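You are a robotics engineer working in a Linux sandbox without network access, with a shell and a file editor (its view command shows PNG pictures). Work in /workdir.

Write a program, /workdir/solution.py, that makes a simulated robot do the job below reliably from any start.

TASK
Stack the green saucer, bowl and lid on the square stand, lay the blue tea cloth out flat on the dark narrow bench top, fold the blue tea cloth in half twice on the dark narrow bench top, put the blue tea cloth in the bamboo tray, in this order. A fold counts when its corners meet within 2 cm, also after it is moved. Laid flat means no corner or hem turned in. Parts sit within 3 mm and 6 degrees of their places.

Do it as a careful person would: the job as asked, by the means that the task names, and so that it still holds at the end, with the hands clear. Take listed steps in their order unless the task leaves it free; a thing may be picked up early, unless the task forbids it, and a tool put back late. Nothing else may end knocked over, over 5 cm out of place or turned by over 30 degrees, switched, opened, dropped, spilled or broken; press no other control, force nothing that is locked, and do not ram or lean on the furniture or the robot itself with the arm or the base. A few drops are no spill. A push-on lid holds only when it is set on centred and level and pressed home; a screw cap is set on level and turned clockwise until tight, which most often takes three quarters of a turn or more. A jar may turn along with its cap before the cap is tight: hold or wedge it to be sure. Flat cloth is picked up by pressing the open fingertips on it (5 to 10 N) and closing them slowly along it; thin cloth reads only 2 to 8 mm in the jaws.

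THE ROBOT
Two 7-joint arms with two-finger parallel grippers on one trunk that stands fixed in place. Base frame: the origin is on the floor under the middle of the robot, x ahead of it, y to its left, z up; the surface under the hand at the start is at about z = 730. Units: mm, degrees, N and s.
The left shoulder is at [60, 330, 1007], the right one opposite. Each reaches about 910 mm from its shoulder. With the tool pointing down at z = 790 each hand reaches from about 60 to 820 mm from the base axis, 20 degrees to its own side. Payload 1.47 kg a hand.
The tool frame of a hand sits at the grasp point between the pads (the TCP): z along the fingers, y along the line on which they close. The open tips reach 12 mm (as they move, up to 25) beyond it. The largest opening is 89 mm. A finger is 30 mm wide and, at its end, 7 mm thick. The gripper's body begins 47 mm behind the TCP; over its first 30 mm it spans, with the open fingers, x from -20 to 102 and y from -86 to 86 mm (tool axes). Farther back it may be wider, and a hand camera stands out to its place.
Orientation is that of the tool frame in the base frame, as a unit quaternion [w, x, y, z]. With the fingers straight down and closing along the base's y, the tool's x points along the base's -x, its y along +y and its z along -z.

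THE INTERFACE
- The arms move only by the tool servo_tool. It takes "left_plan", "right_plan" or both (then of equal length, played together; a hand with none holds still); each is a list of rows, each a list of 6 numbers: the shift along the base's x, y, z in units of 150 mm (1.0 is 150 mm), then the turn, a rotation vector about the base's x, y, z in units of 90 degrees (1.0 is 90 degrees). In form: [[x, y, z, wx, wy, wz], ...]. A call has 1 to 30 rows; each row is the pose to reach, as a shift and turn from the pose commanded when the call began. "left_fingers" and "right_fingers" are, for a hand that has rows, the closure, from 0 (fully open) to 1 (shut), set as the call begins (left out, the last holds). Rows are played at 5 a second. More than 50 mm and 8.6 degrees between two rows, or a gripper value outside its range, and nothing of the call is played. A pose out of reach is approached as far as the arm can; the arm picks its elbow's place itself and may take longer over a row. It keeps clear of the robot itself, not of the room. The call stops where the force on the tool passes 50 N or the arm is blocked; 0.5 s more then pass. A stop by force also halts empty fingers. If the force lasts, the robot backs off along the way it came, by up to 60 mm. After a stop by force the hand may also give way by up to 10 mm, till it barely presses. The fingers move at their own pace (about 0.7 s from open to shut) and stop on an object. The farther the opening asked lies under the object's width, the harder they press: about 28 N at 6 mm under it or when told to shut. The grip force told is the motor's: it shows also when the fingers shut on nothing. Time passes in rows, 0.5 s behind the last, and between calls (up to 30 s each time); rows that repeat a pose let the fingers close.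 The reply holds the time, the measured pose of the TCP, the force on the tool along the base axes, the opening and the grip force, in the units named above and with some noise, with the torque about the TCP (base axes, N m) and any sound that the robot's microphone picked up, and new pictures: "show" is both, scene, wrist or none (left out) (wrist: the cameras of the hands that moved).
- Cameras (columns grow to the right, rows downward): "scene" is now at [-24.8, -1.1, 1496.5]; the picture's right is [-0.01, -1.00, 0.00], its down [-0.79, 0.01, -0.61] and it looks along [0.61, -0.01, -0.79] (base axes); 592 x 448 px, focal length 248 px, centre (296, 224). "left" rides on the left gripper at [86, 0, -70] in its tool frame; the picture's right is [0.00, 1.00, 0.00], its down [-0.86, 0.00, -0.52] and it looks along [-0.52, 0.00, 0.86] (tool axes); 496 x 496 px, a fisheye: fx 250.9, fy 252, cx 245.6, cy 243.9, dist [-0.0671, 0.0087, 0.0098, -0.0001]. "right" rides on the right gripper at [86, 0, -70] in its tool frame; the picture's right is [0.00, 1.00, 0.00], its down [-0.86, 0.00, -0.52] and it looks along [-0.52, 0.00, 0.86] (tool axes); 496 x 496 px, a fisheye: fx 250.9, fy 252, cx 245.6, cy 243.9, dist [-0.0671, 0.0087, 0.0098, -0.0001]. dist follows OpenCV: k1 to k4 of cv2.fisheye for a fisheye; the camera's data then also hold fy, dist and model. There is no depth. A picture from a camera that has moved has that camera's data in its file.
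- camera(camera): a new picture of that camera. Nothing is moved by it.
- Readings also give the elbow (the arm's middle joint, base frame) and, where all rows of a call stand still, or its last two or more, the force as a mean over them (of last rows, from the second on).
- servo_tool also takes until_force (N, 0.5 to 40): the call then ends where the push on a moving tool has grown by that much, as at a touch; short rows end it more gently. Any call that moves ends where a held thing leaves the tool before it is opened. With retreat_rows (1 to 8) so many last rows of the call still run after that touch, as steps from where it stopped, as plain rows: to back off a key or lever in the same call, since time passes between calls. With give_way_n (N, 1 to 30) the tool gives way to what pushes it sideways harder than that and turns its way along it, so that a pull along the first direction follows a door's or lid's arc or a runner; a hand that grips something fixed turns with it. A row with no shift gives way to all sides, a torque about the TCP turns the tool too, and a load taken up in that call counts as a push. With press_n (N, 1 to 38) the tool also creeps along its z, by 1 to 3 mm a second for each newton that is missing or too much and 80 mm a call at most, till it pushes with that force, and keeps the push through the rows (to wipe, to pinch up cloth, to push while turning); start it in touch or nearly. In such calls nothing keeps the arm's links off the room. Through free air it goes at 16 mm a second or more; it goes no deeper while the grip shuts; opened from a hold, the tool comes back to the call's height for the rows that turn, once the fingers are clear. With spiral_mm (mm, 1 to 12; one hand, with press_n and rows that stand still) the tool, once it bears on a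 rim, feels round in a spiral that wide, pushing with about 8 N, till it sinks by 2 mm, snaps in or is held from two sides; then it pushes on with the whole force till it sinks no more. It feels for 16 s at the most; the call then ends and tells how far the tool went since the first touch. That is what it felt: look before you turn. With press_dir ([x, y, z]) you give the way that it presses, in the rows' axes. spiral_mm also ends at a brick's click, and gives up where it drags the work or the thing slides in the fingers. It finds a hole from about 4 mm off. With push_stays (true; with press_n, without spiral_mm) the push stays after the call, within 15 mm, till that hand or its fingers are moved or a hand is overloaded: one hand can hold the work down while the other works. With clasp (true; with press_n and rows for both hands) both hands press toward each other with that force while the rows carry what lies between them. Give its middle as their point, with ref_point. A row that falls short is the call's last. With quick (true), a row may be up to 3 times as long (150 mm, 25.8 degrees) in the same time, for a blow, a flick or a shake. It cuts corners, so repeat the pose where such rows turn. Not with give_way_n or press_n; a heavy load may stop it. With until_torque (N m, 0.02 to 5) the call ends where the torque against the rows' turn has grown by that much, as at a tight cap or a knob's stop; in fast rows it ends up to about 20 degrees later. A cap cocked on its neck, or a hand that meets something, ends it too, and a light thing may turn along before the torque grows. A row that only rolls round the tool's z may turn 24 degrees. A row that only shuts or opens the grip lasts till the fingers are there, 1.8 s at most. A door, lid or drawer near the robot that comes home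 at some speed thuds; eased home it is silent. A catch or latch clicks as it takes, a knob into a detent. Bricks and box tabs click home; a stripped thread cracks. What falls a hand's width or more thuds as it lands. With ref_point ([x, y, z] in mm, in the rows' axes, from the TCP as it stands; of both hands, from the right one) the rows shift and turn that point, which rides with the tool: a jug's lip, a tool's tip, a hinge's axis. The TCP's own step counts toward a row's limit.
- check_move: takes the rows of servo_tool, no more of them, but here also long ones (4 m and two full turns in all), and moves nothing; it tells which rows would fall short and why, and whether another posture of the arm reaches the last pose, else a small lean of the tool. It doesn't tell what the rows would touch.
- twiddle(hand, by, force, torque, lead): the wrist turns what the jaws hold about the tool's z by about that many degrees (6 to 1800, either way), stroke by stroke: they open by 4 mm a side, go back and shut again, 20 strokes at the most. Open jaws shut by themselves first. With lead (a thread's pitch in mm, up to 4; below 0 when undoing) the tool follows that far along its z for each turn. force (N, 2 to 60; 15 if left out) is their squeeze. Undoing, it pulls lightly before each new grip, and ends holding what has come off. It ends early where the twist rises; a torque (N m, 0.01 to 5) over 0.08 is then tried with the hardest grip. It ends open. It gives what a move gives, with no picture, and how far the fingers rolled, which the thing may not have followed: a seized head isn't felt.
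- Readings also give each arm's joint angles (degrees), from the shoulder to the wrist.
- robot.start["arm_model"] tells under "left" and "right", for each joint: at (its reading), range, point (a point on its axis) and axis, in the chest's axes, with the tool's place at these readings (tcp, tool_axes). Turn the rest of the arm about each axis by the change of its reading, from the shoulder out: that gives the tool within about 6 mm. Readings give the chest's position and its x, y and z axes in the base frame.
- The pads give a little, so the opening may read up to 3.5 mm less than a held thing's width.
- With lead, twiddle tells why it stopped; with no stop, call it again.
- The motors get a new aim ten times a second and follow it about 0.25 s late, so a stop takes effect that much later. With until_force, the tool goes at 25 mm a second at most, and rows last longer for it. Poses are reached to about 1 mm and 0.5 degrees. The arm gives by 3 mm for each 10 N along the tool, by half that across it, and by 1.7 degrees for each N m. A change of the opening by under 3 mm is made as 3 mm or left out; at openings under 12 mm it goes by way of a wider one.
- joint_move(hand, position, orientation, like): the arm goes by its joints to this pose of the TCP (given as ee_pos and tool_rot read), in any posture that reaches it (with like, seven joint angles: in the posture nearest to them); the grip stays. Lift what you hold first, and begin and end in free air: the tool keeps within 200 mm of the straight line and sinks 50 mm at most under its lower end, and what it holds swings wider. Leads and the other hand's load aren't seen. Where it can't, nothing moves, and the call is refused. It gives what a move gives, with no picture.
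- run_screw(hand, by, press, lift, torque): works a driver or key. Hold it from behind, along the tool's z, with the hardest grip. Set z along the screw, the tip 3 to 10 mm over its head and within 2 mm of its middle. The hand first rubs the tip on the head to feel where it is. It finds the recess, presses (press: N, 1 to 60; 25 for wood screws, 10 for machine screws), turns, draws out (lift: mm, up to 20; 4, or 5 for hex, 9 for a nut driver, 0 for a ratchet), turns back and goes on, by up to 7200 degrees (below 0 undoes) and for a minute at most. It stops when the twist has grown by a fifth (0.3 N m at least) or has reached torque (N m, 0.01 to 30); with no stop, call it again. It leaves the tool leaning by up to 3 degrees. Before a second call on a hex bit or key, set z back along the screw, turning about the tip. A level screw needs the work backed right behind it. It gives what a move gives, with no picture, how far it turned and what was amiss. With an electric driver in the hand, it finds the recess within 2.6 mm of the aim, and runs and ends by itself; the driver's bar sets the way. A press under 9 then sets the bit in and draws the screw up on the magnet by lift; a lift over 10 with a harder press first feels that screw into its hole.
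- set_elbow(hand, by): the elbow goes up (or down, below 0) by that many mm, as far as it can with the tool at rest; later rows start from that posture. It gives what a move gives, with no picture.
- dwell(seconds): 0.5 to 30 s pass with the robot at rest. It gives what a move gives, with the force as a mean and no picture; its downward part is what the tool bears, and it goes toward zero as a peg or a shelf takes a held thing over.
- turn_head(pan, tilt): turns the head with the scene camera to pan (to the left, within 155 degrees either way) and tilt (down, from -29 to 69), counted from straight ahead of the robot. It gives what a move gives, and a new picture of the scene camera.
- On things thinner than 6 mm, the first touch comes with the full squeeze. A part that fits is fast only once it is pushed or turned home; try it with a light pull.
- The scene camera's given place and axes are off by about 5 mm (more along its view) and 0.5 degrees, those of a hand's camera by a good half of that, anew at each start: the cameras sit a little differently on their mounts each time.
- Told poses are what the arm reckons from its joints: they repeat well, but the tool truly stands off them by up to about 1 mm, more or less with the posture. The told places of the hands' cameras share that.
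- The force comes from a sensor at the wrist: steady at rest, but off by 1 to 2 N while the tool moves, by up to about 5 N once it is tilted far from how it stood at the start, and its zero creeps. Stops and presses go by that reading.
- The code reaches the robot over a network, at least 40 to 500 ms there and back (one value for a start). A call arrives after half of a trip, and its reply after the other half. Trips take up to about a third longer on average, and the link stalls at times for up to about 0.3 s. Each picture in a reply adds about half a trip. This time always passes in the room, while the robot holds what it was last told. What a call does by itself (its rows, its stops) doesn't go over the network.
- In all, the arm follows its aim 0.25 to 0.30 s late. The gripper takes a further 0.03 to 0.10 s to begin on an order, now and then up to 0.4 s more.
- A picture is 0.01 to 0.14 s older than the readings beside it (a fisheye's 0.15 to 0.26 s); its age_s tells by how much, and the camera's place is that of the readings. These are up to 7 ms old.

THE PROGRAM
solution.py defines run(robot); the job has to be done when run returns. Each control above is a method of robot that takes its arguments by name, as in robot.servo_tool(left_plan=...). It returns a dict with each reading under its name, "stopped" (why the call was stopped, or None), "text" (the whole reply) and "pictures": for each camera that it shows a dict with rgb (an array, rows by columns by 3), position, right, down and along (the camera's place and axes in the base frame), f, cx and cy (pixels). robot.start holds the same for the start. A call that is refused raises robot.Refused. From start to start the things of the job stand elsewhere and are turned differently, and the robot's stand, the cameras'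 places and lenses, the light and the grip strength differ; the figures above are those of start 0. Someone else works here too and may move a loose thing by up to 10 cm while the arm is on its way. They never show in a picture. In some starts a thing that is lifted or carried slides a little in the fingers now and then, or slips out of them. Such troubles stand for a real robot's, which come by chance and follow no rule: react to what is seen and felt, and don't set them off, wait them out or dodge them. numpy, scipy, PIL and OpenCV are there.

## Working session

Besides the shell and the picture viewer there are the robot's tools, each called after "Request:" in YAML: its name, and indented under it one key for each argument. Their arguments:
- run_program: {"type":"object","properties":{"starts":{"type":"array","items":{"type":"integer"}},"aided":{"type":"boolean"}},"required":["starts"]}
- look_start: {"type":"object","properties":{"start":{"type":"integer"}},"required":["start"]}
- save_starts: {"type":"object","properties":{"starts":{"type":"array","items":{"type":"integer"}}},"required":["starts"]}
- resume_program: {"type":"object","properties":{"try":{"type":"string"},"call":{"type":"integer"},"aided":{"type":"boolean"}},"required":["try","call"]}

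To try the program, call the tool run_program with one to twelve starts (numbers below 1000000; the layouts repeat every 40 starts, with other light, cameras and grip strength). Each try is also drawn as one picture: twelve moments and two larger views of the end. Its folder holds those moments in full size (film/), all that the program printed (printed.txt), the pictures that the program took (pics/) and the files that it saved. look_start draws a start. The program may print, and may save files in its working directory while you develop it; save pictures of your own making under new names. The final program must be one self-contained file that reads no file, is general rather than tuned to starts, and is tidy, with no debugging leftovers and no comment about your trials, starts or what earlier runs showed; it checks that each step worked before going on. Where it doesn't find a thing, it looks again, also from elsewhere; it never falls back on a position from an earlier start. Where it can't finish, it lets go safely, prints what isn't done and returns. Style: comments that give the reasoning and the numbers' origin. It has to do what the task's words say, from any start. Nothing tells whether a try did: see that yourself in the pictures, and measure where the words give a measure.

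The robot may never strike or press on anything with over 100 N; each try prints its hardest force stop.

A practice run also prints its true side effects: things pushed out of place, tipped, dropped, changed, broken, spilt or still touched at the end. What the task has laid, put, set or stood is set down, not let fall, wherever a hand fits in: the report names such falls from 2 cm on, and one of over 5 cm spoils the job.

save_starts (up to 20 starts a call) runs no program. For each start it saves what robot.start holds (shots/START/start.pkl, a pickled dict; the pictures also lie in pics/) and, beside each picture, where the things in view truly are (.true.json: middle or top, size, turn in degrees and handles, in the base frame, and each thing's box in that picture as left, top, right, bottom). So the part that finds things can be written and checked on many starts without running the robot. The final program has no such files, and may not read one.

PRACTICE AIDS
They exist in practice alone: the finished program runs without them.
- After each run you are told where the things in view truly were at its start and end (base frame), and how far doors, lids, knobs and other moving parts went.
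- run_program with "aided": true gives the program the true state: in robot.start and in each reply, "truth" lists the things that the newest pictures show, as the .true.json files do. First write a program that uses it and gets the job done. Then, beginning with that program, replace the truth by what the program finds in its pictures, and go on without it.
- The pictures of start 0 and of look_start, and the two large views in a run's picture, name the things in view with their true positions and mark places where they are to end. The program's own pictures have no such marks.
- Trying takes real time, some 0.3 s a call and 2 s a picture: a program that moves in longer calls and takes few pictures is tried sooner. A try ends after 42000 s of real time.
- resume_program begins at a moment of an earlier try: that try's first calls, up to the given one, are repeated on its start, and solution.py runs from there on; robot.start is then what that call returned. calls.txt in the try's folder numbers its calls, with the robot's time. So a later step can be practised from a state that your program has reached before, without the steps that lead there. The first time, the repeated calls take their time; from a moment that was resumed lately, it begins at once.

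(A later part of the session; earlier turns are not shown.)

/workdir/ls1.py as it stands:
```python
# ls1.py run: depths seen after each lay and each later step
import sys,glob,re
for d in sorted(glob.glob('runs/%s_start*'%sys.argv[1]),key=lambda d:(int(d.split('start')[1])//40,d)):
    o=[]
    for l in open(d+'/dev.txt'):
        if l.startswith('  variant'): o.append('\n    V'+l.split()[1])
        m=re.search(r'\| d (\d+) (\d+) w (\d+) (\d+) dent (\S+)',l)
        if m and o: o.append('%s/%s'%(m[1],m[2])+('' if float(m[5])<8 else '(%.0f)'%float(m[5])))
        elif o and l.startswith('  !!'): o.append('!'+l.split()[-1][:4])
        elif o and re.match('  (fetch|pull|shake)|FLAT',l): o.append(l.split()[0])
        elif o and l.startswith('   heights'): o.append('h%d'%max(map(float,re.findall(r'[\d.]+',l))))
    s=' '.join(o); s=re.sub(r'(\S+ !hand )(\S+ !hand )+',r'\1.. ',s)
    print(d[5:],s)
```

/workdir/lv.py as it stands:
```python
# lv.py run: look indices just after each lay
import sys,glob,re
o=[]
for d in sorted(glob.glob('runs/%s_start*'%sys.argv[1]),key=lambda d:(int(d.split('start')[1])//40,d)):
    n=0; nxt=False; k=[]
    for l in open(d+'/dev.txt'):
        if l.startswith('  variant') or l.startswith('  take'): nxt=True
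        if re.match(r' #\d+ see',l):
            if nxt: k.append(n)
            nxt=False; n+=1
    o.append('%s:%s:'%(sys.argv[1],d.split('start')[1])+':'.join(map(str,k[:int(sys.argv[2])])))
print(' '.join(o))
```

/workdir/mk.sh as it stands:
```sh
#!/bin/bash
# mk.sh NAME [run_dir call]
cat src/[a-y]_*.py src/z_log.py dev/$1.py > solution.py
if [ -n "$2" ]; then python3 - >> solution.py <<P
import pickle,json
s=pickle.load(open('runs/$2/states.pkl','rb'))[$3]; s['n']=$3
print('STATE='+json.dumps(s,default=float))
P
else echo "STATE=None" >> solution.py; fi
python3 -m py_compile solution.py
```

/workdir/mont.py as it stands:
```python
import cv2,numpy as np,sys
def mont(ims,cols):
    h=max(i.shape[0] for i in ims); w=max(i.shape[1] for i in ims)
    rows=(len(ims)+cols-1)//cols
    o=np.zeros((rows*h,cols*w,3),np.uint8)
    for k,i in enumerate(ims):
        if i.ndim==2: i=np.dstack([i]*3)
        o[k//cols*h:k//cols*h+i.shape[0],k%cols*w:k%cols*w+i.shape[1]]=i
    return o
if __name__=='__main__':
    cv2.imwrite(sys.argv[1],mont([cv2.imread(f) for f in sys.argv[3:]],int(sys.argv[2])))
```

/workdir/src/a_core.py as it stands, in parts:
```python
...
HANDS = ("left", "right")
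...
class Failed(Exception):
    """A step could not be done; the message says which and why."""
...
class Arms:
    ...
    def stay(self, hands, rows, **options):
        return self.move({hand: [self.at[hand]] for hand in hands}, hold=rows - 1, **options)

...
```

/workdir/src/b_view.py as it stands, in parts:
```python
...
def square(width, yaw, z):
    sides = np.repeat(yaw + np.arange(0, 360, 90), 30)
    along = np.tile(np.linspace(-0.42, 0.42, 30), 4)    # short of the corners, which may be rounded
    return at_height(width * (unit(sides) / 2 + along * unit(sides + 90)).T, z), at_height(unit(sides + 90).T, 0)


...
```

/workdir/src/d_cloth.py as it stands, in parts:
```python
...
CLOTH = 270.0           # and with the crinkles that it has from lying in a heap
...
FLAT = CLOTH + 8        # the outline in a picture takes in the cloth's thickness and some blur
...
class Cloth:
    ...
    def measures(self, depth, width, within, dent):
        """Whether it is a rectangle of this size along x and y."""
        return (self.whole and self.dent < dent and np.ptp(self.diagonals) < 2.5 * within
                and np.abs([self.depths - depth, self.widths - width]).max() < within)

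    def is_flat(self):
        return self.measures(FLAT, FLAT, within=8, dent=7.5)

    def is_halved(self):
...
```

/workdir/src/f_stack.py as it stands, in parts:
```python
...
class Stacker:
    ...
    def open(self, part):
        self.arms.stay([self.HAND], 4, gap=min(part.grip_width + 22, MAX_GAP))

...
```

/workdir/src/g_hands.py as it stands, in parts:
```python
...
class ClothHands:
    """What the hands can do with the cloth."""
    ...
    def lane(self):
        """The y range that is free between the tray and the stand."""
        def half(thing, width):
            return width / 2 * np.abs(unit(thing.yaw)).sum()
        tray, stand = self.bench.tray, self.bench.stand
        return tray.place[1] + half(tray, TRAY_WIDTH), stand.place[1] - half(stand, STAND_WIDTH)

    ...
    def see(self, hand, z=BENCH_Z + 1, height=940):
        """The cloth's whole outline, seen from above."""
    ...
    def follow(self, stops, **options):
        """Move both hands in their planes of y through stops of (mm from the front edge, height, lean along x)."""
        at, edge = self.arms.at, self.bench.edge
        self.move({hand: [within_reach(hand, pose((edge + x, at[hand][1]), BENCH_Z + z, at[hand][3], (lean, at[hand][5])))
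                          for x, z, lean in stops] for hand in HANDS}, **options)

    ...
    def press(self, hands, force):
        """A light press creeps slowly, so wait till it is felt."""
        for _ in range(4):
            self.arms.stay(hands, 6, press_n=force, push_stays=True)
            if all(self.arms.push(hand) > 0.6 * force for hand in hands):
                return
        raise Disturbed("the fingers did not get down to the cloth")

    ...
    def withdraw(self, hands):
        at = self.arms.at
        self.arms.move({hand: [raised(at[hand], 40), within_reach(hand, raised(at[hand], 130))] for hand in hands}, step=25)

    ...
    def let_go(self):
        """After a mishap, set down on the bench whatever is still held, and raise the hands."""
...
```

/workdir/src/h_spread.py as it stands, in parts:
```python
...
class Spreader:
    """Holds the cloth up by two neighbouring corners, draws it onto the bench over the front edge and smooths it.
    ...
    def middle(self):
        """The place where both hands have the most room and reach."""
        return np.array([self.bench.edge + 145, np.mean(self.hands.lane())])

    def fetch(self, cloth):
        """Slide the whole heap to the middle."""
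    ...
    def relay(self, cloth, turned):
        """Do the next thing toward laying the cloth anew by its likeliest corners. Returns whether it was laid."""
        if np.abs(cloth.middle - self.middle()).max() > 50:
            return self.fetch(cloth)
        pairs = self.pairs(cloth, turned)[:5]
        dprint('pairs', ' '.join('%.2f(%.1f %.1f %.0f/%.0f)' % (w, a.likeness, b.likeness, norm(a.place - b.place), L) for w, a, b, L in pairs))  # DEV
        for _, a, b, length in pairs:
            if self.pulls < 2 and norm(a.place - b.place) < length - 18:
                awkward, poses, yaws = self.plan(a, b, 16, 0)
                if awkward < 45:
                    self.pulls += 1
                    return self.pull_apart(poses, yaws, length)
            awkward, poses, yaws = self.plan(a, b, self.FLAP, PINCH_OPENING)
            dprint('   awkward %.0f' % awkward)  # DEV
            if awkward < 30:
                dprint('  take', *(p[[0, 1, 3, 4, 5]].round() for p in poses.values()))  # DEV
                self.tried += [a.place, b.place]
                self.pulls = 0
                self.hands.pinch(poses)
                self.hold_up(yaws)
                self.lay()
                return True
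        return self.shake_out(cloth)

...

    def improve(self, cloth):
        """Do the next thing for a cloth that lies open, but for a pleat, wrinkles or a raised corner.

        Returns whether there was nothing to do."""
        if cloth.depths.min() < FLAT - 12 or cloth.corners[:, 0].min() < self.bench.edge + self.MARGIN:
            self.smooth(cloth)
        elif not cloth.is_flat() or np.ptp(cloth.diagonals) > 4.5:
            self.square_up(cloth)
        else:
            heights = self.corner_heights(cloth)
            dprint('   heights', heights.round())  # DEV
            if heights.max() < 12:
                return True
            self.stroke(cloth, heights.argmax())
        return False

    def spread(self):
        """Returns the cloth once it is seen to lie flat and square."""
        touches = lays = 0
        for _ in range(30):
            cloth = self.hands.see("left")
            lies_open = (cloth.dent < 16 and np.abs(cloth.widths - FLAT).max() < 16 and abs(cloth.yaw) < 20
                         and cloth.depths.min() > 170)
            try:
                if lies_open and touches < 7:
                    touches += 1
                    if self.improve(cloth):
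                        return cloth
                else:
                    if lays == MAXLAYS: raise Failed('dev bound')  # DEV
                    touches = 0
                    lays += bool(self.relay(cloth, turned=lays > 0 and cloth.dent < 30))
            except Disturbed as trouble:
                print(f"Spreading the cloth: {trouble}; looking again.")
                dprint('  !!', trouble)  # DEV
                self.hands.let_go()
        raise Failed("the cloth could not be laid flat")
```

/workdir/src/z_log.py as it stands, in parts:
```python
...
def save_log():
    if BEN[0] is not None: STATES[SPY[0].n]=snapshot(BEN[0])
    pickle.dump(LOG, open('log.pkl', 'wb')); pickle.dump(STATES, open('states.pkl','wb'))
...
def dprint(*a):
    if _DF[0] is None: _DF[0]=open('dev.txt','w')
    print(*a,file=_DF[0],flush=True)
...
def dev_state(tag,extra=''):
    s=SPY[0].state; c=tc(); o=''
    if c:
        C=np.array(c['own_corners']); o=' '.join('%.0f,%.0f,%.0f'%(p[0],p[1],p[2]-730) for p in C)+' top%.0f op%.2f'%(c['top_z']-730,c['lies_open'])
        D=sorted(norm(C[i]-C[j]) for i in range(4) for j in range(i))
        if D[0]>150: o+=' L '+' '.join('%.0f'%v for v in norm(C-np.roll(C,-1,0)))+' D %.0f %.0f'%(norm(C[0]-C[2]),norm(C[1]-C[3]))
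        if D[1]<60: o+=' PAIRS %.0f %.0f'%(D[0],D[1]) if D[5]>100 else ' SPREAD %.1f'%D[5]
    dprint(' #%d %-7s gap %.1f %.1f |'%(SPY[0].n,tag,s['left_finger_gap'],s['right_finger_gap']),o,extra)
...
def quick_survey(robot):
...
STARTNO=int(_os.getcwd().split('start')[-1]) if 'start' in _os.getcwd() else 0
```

View /workdir/v/a.png

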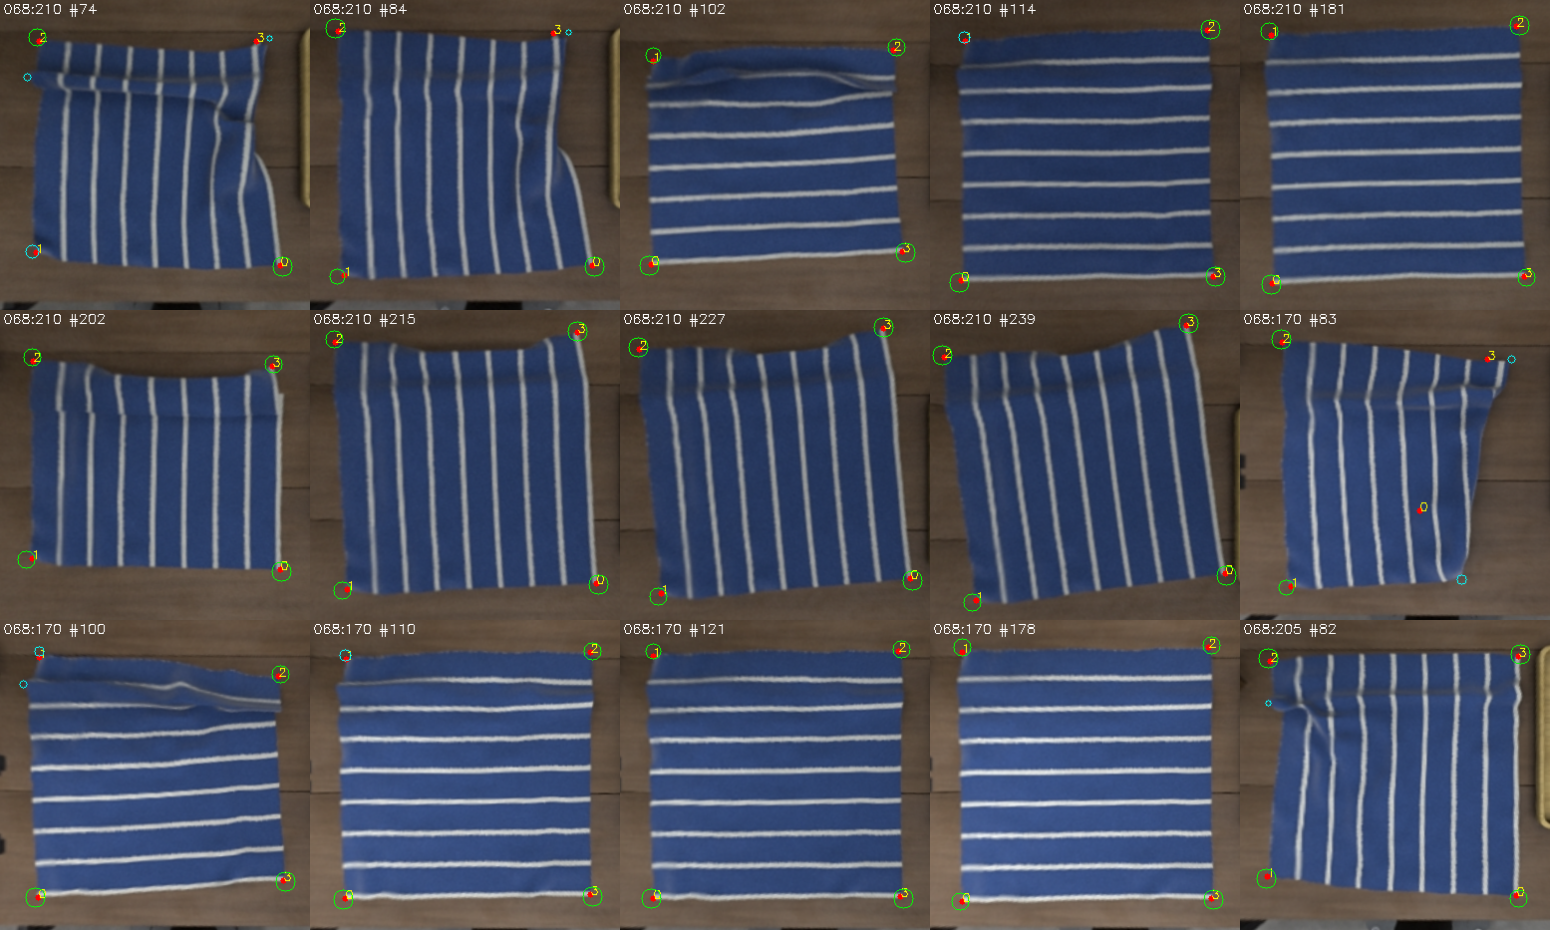

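```bash
cd /workdir; python3 - <<'E'
p='src/h_spread.py'; s=open(p).read()
a=s.index('    def spread(')
s=s[:a]+'''    def spread(self):
        """Returns the cloth once it is seen to lie flat and square."""
        least, idle, lays = np.inf, 0, 0
        for _ in range(40):
            cloth = self.hands.see("left")
            idle, least = 0 if cloth.flaws() < least - 4 else idle + 1, min(least, cloth.flaws())
            try:
                if np.abs(cloth.middle - self.middle()).max() > 50:
                    self.fetch(cloth)
                elif cloth.lies_open() and idle < (4 if cloth.is_flat() else 2):
                    if self.improve(cloth, patient=idle < 2):
                        return cloth
                else:
                    if lays == MAXLAYS: raise Failed('dev bound')  # DEV
                    if self.relay(cloth, turned=lays > 0 and cloth.dent < 30):
                        least, lays = np.inf, lays + 1
            except Disturbed as trouble:
                print(f"Spreading the cloth: {trouble}; looking again.")
                dprint('  !!', trouble)  # DEV
                self.hands.let_go()
        raise Failed("the cloth could not be laid flat")
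'''
s=s.replace('''        if np.abs(cloth.middle - self.middle()).max() > 50:
            return self.fetch(cloth)
        pairs''','''        pairs''')
s=s.replace('def improve(self, cloth):','def improve(self, cloth, patient):').replace('elif not cloth.is_flat() or np.ptp(cloth.diagonals) > 4.5:','elif not cloth.is_flat() or patient and np.ptp(cloth.diagonals) > 4.5:')
open(p,'w').write(s)
p='src/d_cloth.py'; s=open(p).read()
s=s.replace('''    def is_flat(self):
        return self.measures(FLAT, FLAT, within=8, dent=7.5)
''','''    def flaws(self):
        """All the millimetres by which it differs from a flat square."""
        return np.abs([self.depths - FLAT, self.widths - FLAT]).sum() + np.ptp(self.diagonals) + self.dent

    def lies_open(self):
        """Whether it is about flat, but for a pleat along y."""
        return self.dent < 18 and np.abs(self.widths - FLAT).max() < 16 and abs(self.yaw) < 20 and self.depths.min() > 170

    def is_flat(self):
        """A crease dents the outline by up to 9 mm; a corner or a hem can't be turned in by so little."""
        return self.measures(FLAT, FLAT, within=8, dent=9.5)
''')
open(p,'w').write(s)
E
cat > dev/l1.py <<'E'
MAXLAYS=3
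def ending(self,v):
    H,h=self.hands,CLOTH-self.FLAP-28
    H.follow([(-15,CLOTH,0)],step=25,hold=3)
    def start(lean,z): H.follow([(-15,110,0),(70,90,lean/2),(h,z,lean)],step=20)
    if v==0: start(0,52); H.follow([(h,42,0),(h-25,17,0),(h-30,7,0),(h+45,5,0)],step=5,hold=1)
    if v==1: start(30,45); H.follow([(h,32,30),(h-20,10,30),(h-15,6,0),(h+45,5,0)],step=5,hold=1)
    if v==2: start(35,45); H.follow([(h,30,35),(h-8,10,35),(h+5,4,0),(h+45,3,0)],step=5,hold=1)
    if v==3: start(20,48); H.follow([(h,36,20),(h-25,9,20),(h+40,8,20),(h+45,4,0)],step=5,hold=1)
    H.press(HANDS,3); self.arms.stay(HANDS,5,gap=42,press_n=3); H.withdraw(HANDS)
    H.expected=np.array([self.bench.edge+150,np.mean(H.lane())])
def run(robot):
    t0=_time.time()
    robot,B=quick_survey(robot)
    H=ClothHands(B); S=Spreader(H); V=[STARTNO//40%4]
    def lay(self): dprint('  variant',V[0]); ending(self,V[0])
    Spreader.lay=lay
    dprint('STACKED #%d edge %.0f lane %.0f %.0f'%(robot.n,B.edge,*H.lane()))
    try:
        cloth=S.spread(); dprint('FLAT')
        if robot.n<150: S.tried=[]; S.relay(cloth,False); H.see('left')
    except (Failed,Disturbed) as e: print('FAILED',e)
    finally: dev_state('END','real %.0f'%(_time.time()-t0)); save_log()
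E
./mk.sh l1
```

```text
(no output)
```

Request:
run_program:
  starts: [16,56,96,136,18,58,98,138]
  aided: true

```text
start 16: the program ran to its end; ended at 281 s after 130 calls; force stops 0; side effects: none; picture: runs/069_start16/film.png
truly, at the start (base frame, mm): square brewing stand middle [609.0, 273.0, 737.0], turned -177.0 degrees; green saucer middle [660.0, 442.0, 739.0], turned 154.0 degrees; brewing bowl middle [453.0, 468.0, 753.0], turned -109.0 degrees; brewing bowl lid middle [383.0, 367.0, 743.0], turned -16.0 degrees; blue tea cloth middle [561.0, 37.0, 747.0], its own corners [[567.0, -11.0, 731.0], [539.0, 88.0, 730.0], [646.0, 116.0, 731.0], [591.0, -78.0, 731.0]], 31% lying open; dark narrow bench top top [524.0, -215.0, 730.0], turned -90.0 degrees; cloth tray top [500.0, -205.0, 735.0], turned -90.0 degrees; bamboo tray middle [500.0, -205.0, 739.0], turned -90.0 degrees; upper lantern storey middle [410.0, -405.0, 750.0], turned -90.0 degrees; large lantern roof middle [535.0, -450.0, 753.0], turned -90.0 degrees
truly, at the end (base frame, mm): square brewing stand middle [673.0, 328.0, 737.0], turned -177.0 degrees; green saucer middle [660.0, 442.0, 739.0], turned 154.0 degrees; brewing bowl middle [453.0, 468.0, 753.0], turned -109.0 degrees; brewing bowl lid middle [383.0, 367.0, 743.0], turned -16.0 degrees; blue tea cloth middle [492.0, 66.0, 733.0], its own corners [[334.0, -33.0, 731.0], [416.0, 230.0, 732.0], [601.0, 175.0, 731.0], [595.0, -80.0, 731.0]], 79% lying open; dark narrow bench top top [524.0, -215.0, 730.0], turned -90.0 degrees; cloth tray top [500.0, -205.0, 735.0], turned -90.0 degrees; upper lantern storey middle [410.0, -405.0, 750.0], turned -90.0 degrees; lantern floor middle [410.0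, -505.0, 745.0], turned -90.0 degrees; large lantern roof middle [535.0, -450.0, 753.0], turned -90.0 degrees; bamboo tray middle [500.0, -205.0, 739.0], turned -90.0 degrees; finished pagoda lantern middle [678.0, -480.0, 869.0], turned -90.0 degrees; frog finial middle [400.0, -620.0, 746.0], turned -90.0 degrees; lantern plinth middle [540.0, -630.0, 748.0], turned -90.0 degrees; red candle middle [410.0, -740.0, 742.0], turned -90.0 degrees

start 56: the program ran to its end; ended at 336 s after 135 calls; force stops 0; side effects: none; picture: runs/069_start56/film.png
truly, at the start (base frame, mm): square brewing stand middle [610.0, 273.0, 737.0], turned -177.0 degrees; green saucer middle [660.0, 442.0, 739.0], turned 154.0 degrees; brewing bowl middle [454.0, 467.0, 753.0], turned -109.0 degrees; brewing bowl lid middle [383.0, 367.0, 743.0], turned -16.0 degrees; blue tea cloth middle [561.0, 37.0, 747.0], its own corners [[567.0, -12.0, 731.0], [539.0, 88.0, 730.0], [646.0, 116.0, 731.0], [591.0, -78.0, 731.0]], 31% lying open; dark narrow bench top top [524.0, -215.0, 730.0], turned -90.0 degrees; cloth tray top [500.0, -205.0, 735.0], turned -90.0 degrees; bamboo tray middle [500.0, -205.0, 739.0], turned -90.0 degrees
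truly, at the end (base frame, mm): square brewing stand middle [610.0, 273.0, 737.0], turned -177.0 degrees; green saucer middle [660.0, 442.0, 739.0], turned 154.0 degrees; brewing bowl middle [454.0, 467.0, 753.0], turned -109.0 degrees; brewing bowl lid middle [383.0, 367.0, 743.0], turned -16.0 degrees; blue tea cloth middle [457.0, 24.0, 738.0], its own corners [[509.0, -87.0, 736.0], [417.0, 2.0, 743.0], [475.0, 214.0, 731.0], [382.0, -30.0, 739.0]], 29% lying open; dark narrow bench top top [524.0, -215.0, 730.0], turned -90.0 degrees; cloth tray top [500.0, -205.0, 735.0], turned -90.0 degrees; upper lantern storey middle [410.0, -405.0, 750.0], turned -90.0 degrees; lantern floor middle [410.0, -505.0, 745.0], turned -90.0 degrees; large lantern roof middle [535.0, -450.0, 753.0], turned -90.0 degrees; bamboo tray middle [500.0, -205.0, 739.0], turned -90.0 degrees; finished pagoda lantern middle [677.0, -480.0, 869.0], turned -90.0 degrees; frog finial middle [400.0, -620.0, 746.0], turned -90.0 degrees; lantern plinth middle [539.0, -630.0, 748.0], turned -90.0 degrees
FAILED dev bound

start 96: the program ran to its end; ended at 402 s after 156 calls; force stops 0; side effects: none; picture: runs/069_start96/film.png
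truly, at the start (base frame, mm): square brewing stand middle [609.0, 273.0, 737.0], turned -177.0 degrees; green saucer middle [660.0, 442.0, 739.0], turned 154.0 degrees; brewing bowl middle [453.0, 468.0, 753.0], turned -109.0 degrees; brewing bowl lid middle [383.0, 367.0, 743.0], turned -16.0 degrees; blue tea cloth middle [561.0, 37.0, 747.0], its own corners [[567.0, -11.0, 731.0], [539.0, 88.0, 730.0], [646.0, 116.0, 731.0], [591.0, -78.0, 731.0]], 31% lying open; dark narrow bench top top [524.0, -215.0, 730.0], turned -90.0 degrees; cloth tray top [500.0, -205.0, 735.0], turned -90.0 degrees; bamboo tray middle [500.0, -205.0, 739.0], turned -90.0 degrees; upper lantern storey middle [410.0, -405.0, 750.0], turned -90.0 degrees; lotus bud middle [427.0, 763.0, 796.0], turned -90.0 degrees; large lantern roof middle [535.0, -450.0, 753.0], turned -90.0 degrees
truly, at the end (base frame, mm): square brewing stand middle [609.0, 273.0, 737.0], turned -177.0 degrees; green saucer middle [660.0, 442.0, 739.0], turned 154.0 degrees; brewing bowl middle [453.0, 468.0, 753.0], turned -109.0 degrees; brewing bowl lid middle [383.0, 367.0, 743.0], turned -16.0 degrees; blue tea cloth middle [461.0, 46.0, 732.0], its own corners [[283.0, -33.0, 730.0], [392.0, 219.0, 731.0], [601.0, 136.0, 731.0], [543.0, -110.0, 733.0]], 91% lying open; dark narrow bench top top [524.0, -215.0, 730.0], turned -90.0 degrees; cloth tray top [500.0, -205.0, 735.0], turned -90.0 degrees; upper lantern storey middle [410.0, -405.0, 750.0], turned -90.0 degrees; lantern floor middle [410.0, -505.0, 745.0], turned -90.0 degrees; large lantern roof middle [535.0, -450.0, 753.0], turned -90.0 degrees; bamboo tray middle [500.0, -205.0, 739.0], turned -90.0 degrees; finished pagoda lantern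 middle [678.0, -480.0, 869.0], turned -90.0 degrees; frog finial middle [400.0, -620.0, 746.0], turned -90.0 degrees; lantern plinth middle [540.0, -630.0, 748.0], turned -90.0 degrees; red candle middle [410.0, -740.0, 742.0], turned -90.0 degrees
FAILED dev bound

start 136: the program ran to its end; ended at 343 s after 163 calls; force stops 0; side effects: none; picture: runs/069_start136/film.png
truly, at the start (base frame, mm): square brewing stand middle [609.0, 273.0, 737.0], turned -177.0 degrees; green saucer middle [660.0, 442.0, 739.0], turned 154.0 degrees; brewing bowl middle [453.0, 468.0, 753.0], turned -109.0 degrees; brewing bowl lid middle [383.0, 367.0, 743.0], turned -16.0 degrees; blue tea cloth middle [561.0, 37.0, 747.0], its own corners [[567.0, -11.0, 731.0], [539.0, 88.0, 730.0], [646.0, 116.0, 731.0], [591.0, -78.0, 731.0]], 31% lying open; dark narrow bench top top [524.0, -215.0, 730.0], turned -90.0 degrees; cloth tray top [500.0, -205.0, 735.0], turned -90.0 degrees; bamboo tray middle [500.0, -205.0, 739.0], turned -90.0 degrees
truly, at the end (base frame, mm): square brewing stand middle [609.0, 273.0, 737.0], turned -177.0 degrees; green saucer middle [660.0, 442.0, 739.0], turned 154.0 degrees; brewing bowl middle [453.0, 468.0, 753.0], turned -109.0 degrees; brewing bowl lid middle [383.0, 367.0, 743.0], turned -16.0 degrees; blue tea cloth middle [487.0, 52.0, 731.0], its own corners [[330.0, 170.0, 732.0], [602.0, 206.0, 731.0], [643.0, -65.0, 731.0], [369.0, -102.0, 731.0]], 100% lying open; dark narrow bench top top [524.0, -215.0, 730.0], turned -90.0 degrees; cloth tray top [500.0, -205.0, 735.0], turned -90.0 degrees; upper lantern storey middle [410.0, -405.0, 750.0], turned -90.0 degrees; lantern floor middle [410.0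, -505.0, 745.0], turned -90.0 degrees; large lantern roof middle [535.0, -450.0, 753.0], turned -90.0 degrees; bamboo tray middle [500.0, -205.0, 739.0], turned -90.0 degrees; finished pagoda lantern middle [678.0, -480.0, 869.0], turned -90.0 degrees; frog finial middle [400.0, -620.0, 746.0], turned -90.0 degrees; lantern plinth middle [540.0, -630.0, 748.0], turned -90.0 degrees; red candle middle [410.0, -740.0, 742.0], turned -90.0 degrees

start 18: the program ran to its end; ended at 300 s after 138 calls; force stops 0; side effects: none; picture: runs/069_start18/film.png
truly, at the start (base frame, mm): square brewing stand middle [717.0, 272.0, 737.0], turned 72.0 degrees; green saucer middle [683.0, 423.0, 739.0], turned -141.0 degrees; brewing bowl middle [520.0, 422.0, 753.0], turned 111.0 degrees; brewing bowl lid middle [483.0, 314.0, 743.0], turned 177.0 degrees; blue tea cloth middle [661.0, 57.0, 746.0], its own corners [[624.0, 13.0, 731.0], [641.0, 123.0, 731.0], [756.0, 125.0, 731.0], [667.0, -68.0, 731.0]], 32% lying open; dark narrow bench top top [624.0, -215.0, 730.0], turned -90.0 degrees; cloth tray top [600.0, -205.0, 735.0], turned -90.0 degrees; bamboo tray middle [600.0, -205.0, 739.0], turned -90.0 degrees; upper lantern storey middle [510.0, -405.0, 750.0], turned -90.0 degrees
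truly, at the end (base frame, mm): square brewing stand middle [717.0, 272.0, 737.0], turned 72.0 degrees; green saucer middle [683.0, 423.0, 739.0], turned -141.0 degrees; brewing bowl middle [520.0, 422.0, 753.0], turned 111.0 degrees; brewing bowl lid middle [483.0, 314.0, 743.0], turned 177.0 degrees; blue tea cloth middle [620.0, 46.0, 732.0], its own corners [[506.0, -92.0, 731.0], [507.0, 184.0, 732.0], [702.0, 178.0, 731.0], [699.0, -91.0, 732.0]], 72% lying open; dark narrow bench top top [624.0, -215.0, 730.0], turned -90.0 degrees; cloth tray top [601.0, -212.0, 735.0], turned -93.0 degrees; upper lantern storey middle [510.0, -405.0, 750.0], turned -90.0 degrees; lantern floor middle [510.0, -505.0, 745.0], turned -90.0 degrees; large lantern roof middle [635.0, -450.0, 753.0], turned -90.0 degrees; frog finial middle [500.0, -620.0, 746.0], turned -90.0 degrees; bamboo tray middle [601.0, -212.0, 739.0], turned -93.0 degrees; finished pagoda lantern middle [777.0, -480.0, 869.0], turned -90.0 degrees; lantern plinth middle [639.0, -630.0, 748.0], turned -90.0 degrees
Spreading the cloth: the arms would meet; looking again.

start 58: the program ran to its end; ended at 460 s after 171 calls; force stops 0; side effects: none; picture: runs/069_start58/film.png
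truly, at the start (base frame, mm): square brewing stand middle [717.0, 273.0, 737.0], turned 72.0 degrees; green saucer middle [683.0, 423.0, 739.0], turned -141.0 degrees; brewing bowl middle [520.0, 423.0, 753.0], turned 111.0 degrees; brewing bowl lid middle [483.0, 314.0, 743.0], turned 177.0 degrees; blue tea cloth middle [661.0, 57.0, 746.0], its own corners [[624.0, 13.0, 731.0], [641.0, 124.0, 731.0], [756.0, 126.0, 731.0], [667.0, -67.0, 731.0]], 32% lying open; dark narrow bench top top [624.0, -215.0, 730.0], turned -90.0 degrees; cloth tray top [600.0, -205.0, 735.0], turned -90.0 degrees; small pink petal middle [388.0, 747.0, 769.0], turned 0.0 degrees; small pink petal middle [388.0, 815.0, 769.0], turned 0.0 degrees; small pink petal middle [458.0, 781.0, 769.0], turned 0.0 degrees; lotus bud middle [527.0, 763.0, 796.0], turned -90.0 degrees; small pink petal middle [388.0, 883.0, 769.0], turned 0.0 degrees; petal rack middle [453.0, 815.0, 740.0], turned -90.0 degrees; small pink petal middle [458.0, 849.0, 769.0], turned 0.0 degrees; bamboo tray middle [600.0, -205.0, 739.0], turned -90.0 degrees; seed pod middle [528.0, 875.0, 771.0], turned 90.0 degrees
truly, at the end (base frame, mm): square brewing stand middle [717.0, 273.0, 737.0], turned 72.0 degrees; green saucer middle [683.0, 423.0, 739.0], turned -141.0 degrees; brewing bowl middle [520.0, 423.0, 753.0], turned 111.0 degrees; brewing bowl lid middle [483.0, 314.0, 743.0], turned 177.0 degrees; blue tea cloth middle [574.0, 44.0, 731.0], its own corners [[695.0, 196.0, 733.0], [727.0, -77.0, 731.0], [455.0, -108.0, 731.0], [421.0, 167.0, 731.0]], 100% lying open; dark narrow bench top top [624.0, -215.0, 730.0], turned -90.0 degrees; cloth tray top [600.0, -205.0, 735.0], turned -90.0 degrees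; upper lantern storey middle [510.0, -405.0, 750.0], turned -90.0 degrees; lantern floor middle [510.0, -505.0, 745.0], turned -90.0 degrees; large lantern roof middle [635.0, -450.0, 753.0], turned -90.0 degrees; frog finial middle [500.0, -620.0, 746.0], turned -90.0 degrees; bamboo tray middle [600.0, -205.0, 739.0], turned -90.0 degrees; finished pagoda lantern middle [778.0, -480.0, 869.0], turned -90.0 degrees; lantern plinth middle [640.0, -630.0, 748.0], turned -90.0 degrees

start 98: the program ran to its end; ended at 488 s after 208 calls; force stops 0; side effects: none; picture: runs/069_start98/film.png
truly, at the start (base frame, mm): square brewing stand middle [717.0, 272.0, 737.0], turned 72.0 degrees; green saucer middle [683.0, 423.0, 739.0], turned -141.0 degrees; brewing bowl middle [520.0, 422.0, 753.0], turned 111.0 degrees; brewing bowl lid middle [483.0, 314.0, 743.0], turned 177.0 degrees; blue tea cloth middle [661.0, 57.0, 746.0], its own corners [[624.0, 13.0, 731.0], [641.0, 123.0, 731.0], [756.0, 125.0, 731.0], [667.0, -68.0, 731.0]], 32% lying open; dark narrow bench top top [624.0, -215.0, 730.0], turned -90.0 degrees; cloth tray top [600.0, -205.0, 735.0], turned -90.0 degrees; bamboo tray middle [600.0, -205.0, 739.0], turned -90.0 degrees
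truly, at the end (base frame, mm): square brewing stand middle [717.0, 272.0, 737.0], turned 72.0 degrees; green saucer middle [683.0, 423.0, 739.0], turned -141.0 degrees; brewing bowl middle [520.0, 422.0, 753.0], turned 111.0 degrees; brewing bowl lid middle [483.0, 314.0, 743.0], turned 177.0 degrees; blue tea cloth middle [577.0, 45.0, 731.0], its own corners [[696.0, 199.0, 733.0], [730.0, -74.0, 731.0], [456.0, -109.0, 732.0], [424.0, 163.0, 732.0]], 100% lying open; dark narrow bench top top [624.0, -215.0, 730.0], turned -90.0 degrees; cloth tray top [600.0, -205.0, 735.0], turned -90.0 degrees; upper lantern storey middle [510.0, -405.0, 750.0], turned -90.0 degrees; lantern floor middle [510.0, -505.0, 745.0], turned -90.0 degrees; large lantern roof middle [635.0, -450.0, 753.0], turned -90.0 degrees; frog finial middle [500.0, -620.0, 746.0], turned -90.0 degrees; bamboo tray middle [600.0, -205.0, 739.0], turned -90.0 degrees; finished pagoda lantern middle [777.0, -480.0, 869.0], turned -90.0 degrees; lantern plinth middle [639.0, -630.0, 748.0], turned -90.0 degrees

start 138: the program ran to its end; ended at 286 s after 130 calls; force stops 0; side effects: none; picture: runs/069_start138/film.png
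truly, at the start (base frame, mm): square brewing stand middle [717.0, 273.0, 737.0], turned 72.0 degrees; green saucer middle [683.0, 423.0, 739.0], turned -141.0 degrees; brewing bowl middle [520.0, 423.0, 753.0], turned 111.0 degrees; brewing bowl lid middle [483.0, 314.0, 743.0], turned 177.0 degrees; blue tea cloth middle [661.0, 57.0, 746.0], its own corners [[624.0, 13.0, 731.0], [641.0, 124.0, 731.0], [756.0, 126.0, 731.0], [667.0, -67.0, 731.0]], 32% lying open; dark narrow bench top top [624.0, -215.0, 730.0], turned -90.0 degrees; cloth tray top [600.0, -205.0, 735.0], turned -90.0 degrees; bamboo tray middle [600.0, -205.0, 739.0], turned -90.0 degrees
truly, at the end (base frame, mm): square brewing stand middle [717.0, 273.0, 737.0], turned 72.0 degrees; green saucer middle [683.0, 423.0, 739.0], turned -141.0 degrees; brewing bowl middle [520.0, 423.0, 753.0], turned 111.0 degrees; brewing bowl lid middle [483.0, 314.0, 743.0], turned 177.0 degrees; blue tea cloth middle [575.0, 47.0, 733.0], its own corners [[444.0, 183.0, 731.0], [674.0, 173.0, 731.0], [684.0, -89.0, 731.0], [458.0, -93.0, 731.0]], 82% lying open; dark narrow bench top top [624.0, -215.0, 730.0], turned -90.0 degrees; cloth tray top [600.0, -205.0, 735.0], turned -90.0 degrees; upper lantern storey middle [510.0, -405.0, 750.0], turned -90.0 degrees; lantern floor middle [510.0, -505.0, 745.0], turned -90.0 degrees; large lantern roof middle [635.0, -450.0, 753.0], turned -90.0 degrees; bamboo tray middle [600.0, -205.0, 739.0], turned -90.0 degrees; frog finial middle [500.0, -620.0, 746.0], turned -90.0 degrees; finished pagoda lantern middle [778.0, -480.0, 869.0], turned -90.0 degrees; lantern plinth middle [640.0, -630.0, 748.0], turned -90.0 degrees
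```

```bash
cd /workdir; python3 ls1.py 069; python3 hv.py 6 260 $(python3 lv.py 069 3)
```

```text
069_start16 
    V0 235/242(11) pull 239/268 282/269 279/279 281/277 h5 FLAT 
    V0 177/277(28)
069_start18 
    V0 202/225(10) 236/275(11) fetch 251/286(12) 281/273 282/278 h7 FLAT 
    V0 202/199
069_start56 
    V1 69/130(150) fetch 194/124(42) 
    V1 186/165(42) fetch 174/169(33) 
    V1 195/144(31) fetch 171/169(49)
069_start58 
    V1 226/259(14) 
    V1 229/226(9) 271/281 fetch 273/277 
    V1 238/235 280/276 fetch 275/270 281/278 281/278 h5 FLAT
069_start96 
    V2 242/257(10) pull 267/261 
    V2 244/241(16) pull 241/269(13) 
    V2 211/237(13) 214/260(14) fetch 221/287(11) 263/260(9) fetch 253/272(20)
069_start98 
    V2 218/223(14) pull 221/265(18) 
    V2 244/261(10) 276/273(9) 277/276(11) 275/278(10) 277/276(11) 
    V2 245/240(13) 275/241 275/278 fetch 274/279 279/282 h5 FLAT
069_start136 
    V3 230/239 280/275 fetch 276/274 
    V3 265/222(16) 268/280 fetch 274/270(12) 275/278(8) 275/276 276/281 h4 FLAT
069_start138 
    V3 219/219(12) 275/255(16) fetch 278/273 280/279 280/279 h4 FLAT 
    V3 235/232(12)
```

View /workdir/v/a.png

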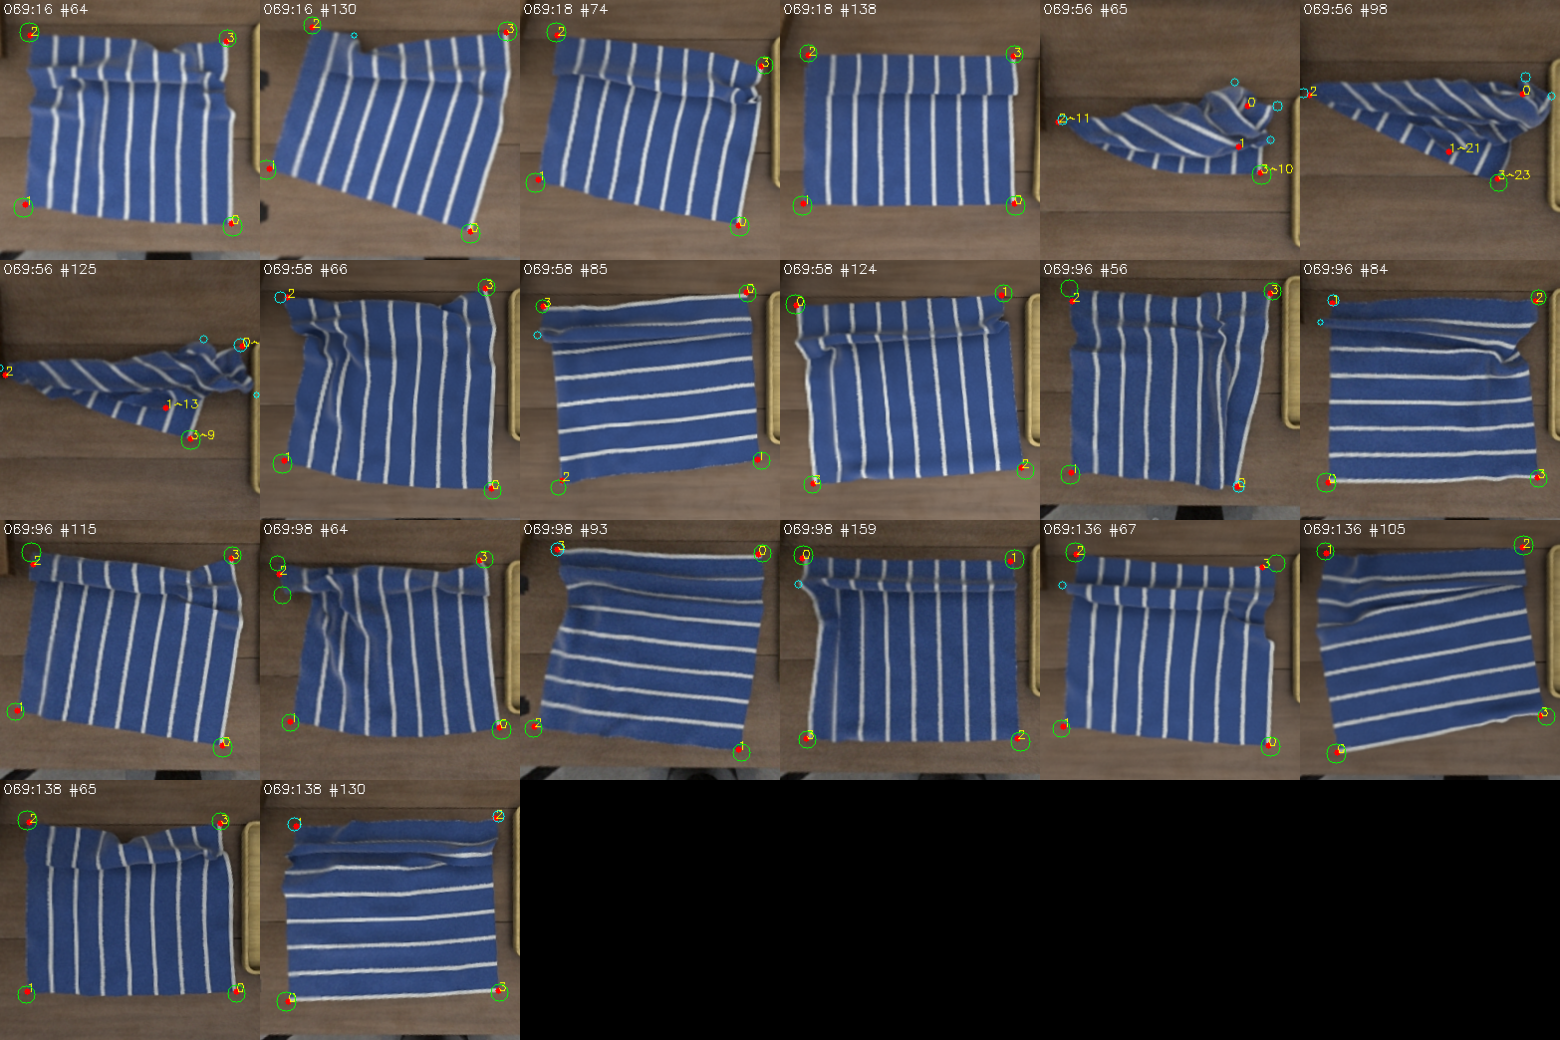

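```bash
cd /workdir; sed -n '/^STACKED/,$p' runs/069_start56/dev.txt | cut -c1-175 | head -34; grep -B6 -A2 'would meet' runs/069_start18/dev.txt | cut -c1-175; python3 hv.py 5 310 069:56
```

```text
STACKED #24 edge 299 lane -110 210
 #26 see     gap 88.7 88.7 | 567,-12,1 539,88,0 646,116,1 591,-78,1 top56 op0.31 | d 181 171 w 218 85 dent 39.1
  fetch [-138.   38.]
 #35 see     gap 40.3 88.7 | 436,29,1 398,128,0 532,135,1 459,-32,1 top51 op0.30 | d 204 126 w 137 186 dent 21.6
pairs 1.51(0.1 0.9 211/270) 1.49(0.9 0.1 211/270) 1.43(0.9 0.1 150/168) 1.33(0.9 0.2 185/208) 1.29(0.1 0.9 200/215)
  pull [516. 119. 264.] [ 376.   44. -195.] to 270
 #46 see     gap 0.0 0.0 | 405,19,1 384,125,1 583,47,1 445,-61,1 top42 op0.38 | d 210 193 w 135 195 dent 21.2
pairs 1.65(0.2 0.8 265/270) 1.51(0.1 0.8 198/201) 1.34(0.8 0.2 265/270)
   awkward 8
  take [532.  63. 227.  -4.  -4.] [ 350.   70. -188.   11.   -1.]
 #52 pinched gap 2.0 4.3 | 375,8,1 373,119,1 572,65,1 454,-64,1 top41 op0.36 
 #54 taut    gap 2.0 4.0 | 444,-33,212 429,-43,215 450,187,247 473,-27,121 top302 op0.15 
  variant 1
 #65 see     gap 41.9 41.6 | 585,-54,6 534,-43,1 562,188,11 498,-69,10 top53 op0.26 PAIRS 45 52 | d 69 130 w 418 353 dent 150.4
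  fetch [-112.    2.]
 #74 see     gap 39.2 41.6 | 474,-52,5 423,-40,1 443,190,13 387,-67,10 top53 op0.26 PAIRS 46 53 | d 194 124 w 314 129 dent 42.4
pairs 1.19(0.1 0.1 266/270)
   awkward 0
  take [411. 136. 289.   0.  -0.] [ 445.  -31. -277.    0.    0.]
 #82 pinched gap 2.0 3.2 | 471,-46,9 422,-39,2 417,187,10 389,-68,9 top43 op0.25 PAIRS 44 50 
 #84 taut    gap 2.0 3.2 | 426,-63,224 412,11,165 434,202,232 418,-32,117 top304 op0.12 
  variant 1
 #98 see     gap 41.9 41.9 | 555,-79,1 478,16,21 554,201,1 444,-44,23 top47 op0.32 | d 186 165 w 306 196 dent 42.5
  fetch [-65.   7.]
 #107 see     gap 38.9 41.9 | 500,-67,1 408,22,15 489,208,1 386,-41,23 top46 op0.32 | d 174 169 w 295 205 dent 33.3
pairs 1.39(0.8 0.1 141/195) 0.82(0.1 0.1 294/270)
   awkward 173
   awkward 0
  take [461. 158. 106.   0.   0.] [ 461.  -71. -253.    0.    0.]
 #113 pinched gap 2.3 2.3 | 494,-92,10 407,20,12 474,203,1 392,-32,30 top34 op0.28 
 #115 taut    gap 2.3 2.3 | 476,-92,246 412,4,224 448,203,237 426,9,142 top299 op0.20 
  variant 1
 #125 see     gap 42.5 42.5 | 591,-97,12 512,-1,13 558,210,1 474,-32,9 top32 op0.28 | d 195 144 w 98 360 dent 30.8
  fetch [-95.   3.]
 #34 see     gap 40.4 88.8 | 494,25,1 520,139,1 648,136,1 526,-56,1 top51 op0.35 | d 186 184 w 220 110 dent 26.4
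pairs 2.64(0.9 0.9 233/270) 2.10(0.9 0.7 221/256) 1.22(0.9 0.1 188/198)
  pull [634. 116. 275.] [ 538.  -36. -162.] to 270
 #46 see     gap 0.0 0.0 | 435,-2,1 509,138,1 655,178,1 652,-95,1 top45 op0.55 L 158 151 273 236 D 284 273 | d 207 271 w 88 296 dent 29.3
pairs 2.73(0.9 0.9 239/270) 2.70(0.9 0.8 278/270) 1.91(0.8 0.6 157/270) 1.75(0.9 0.6 279/270) 1.34(0.8 0.1 115/141)
  pull [640. -75. 164.] [ 453.   14. -180.] to 270
  !! the arms would meet
 #56 see     gap 40.0 40.0 | 435,-2,1 509,138,1 655,178,1 652,-95,1 top45 op0.55 L 158 151 273 236 D 284 273 | d 209 271 w 84 298 dent 31.4
pairs 2.71(0.9 0.8 278/270) 2.64(0.8 0.9 238/270) 1.91(0.8 0.6 157/270) 1.78(0.9 0.6 278/270) 1.26(0.9 0.1 252/270)
```

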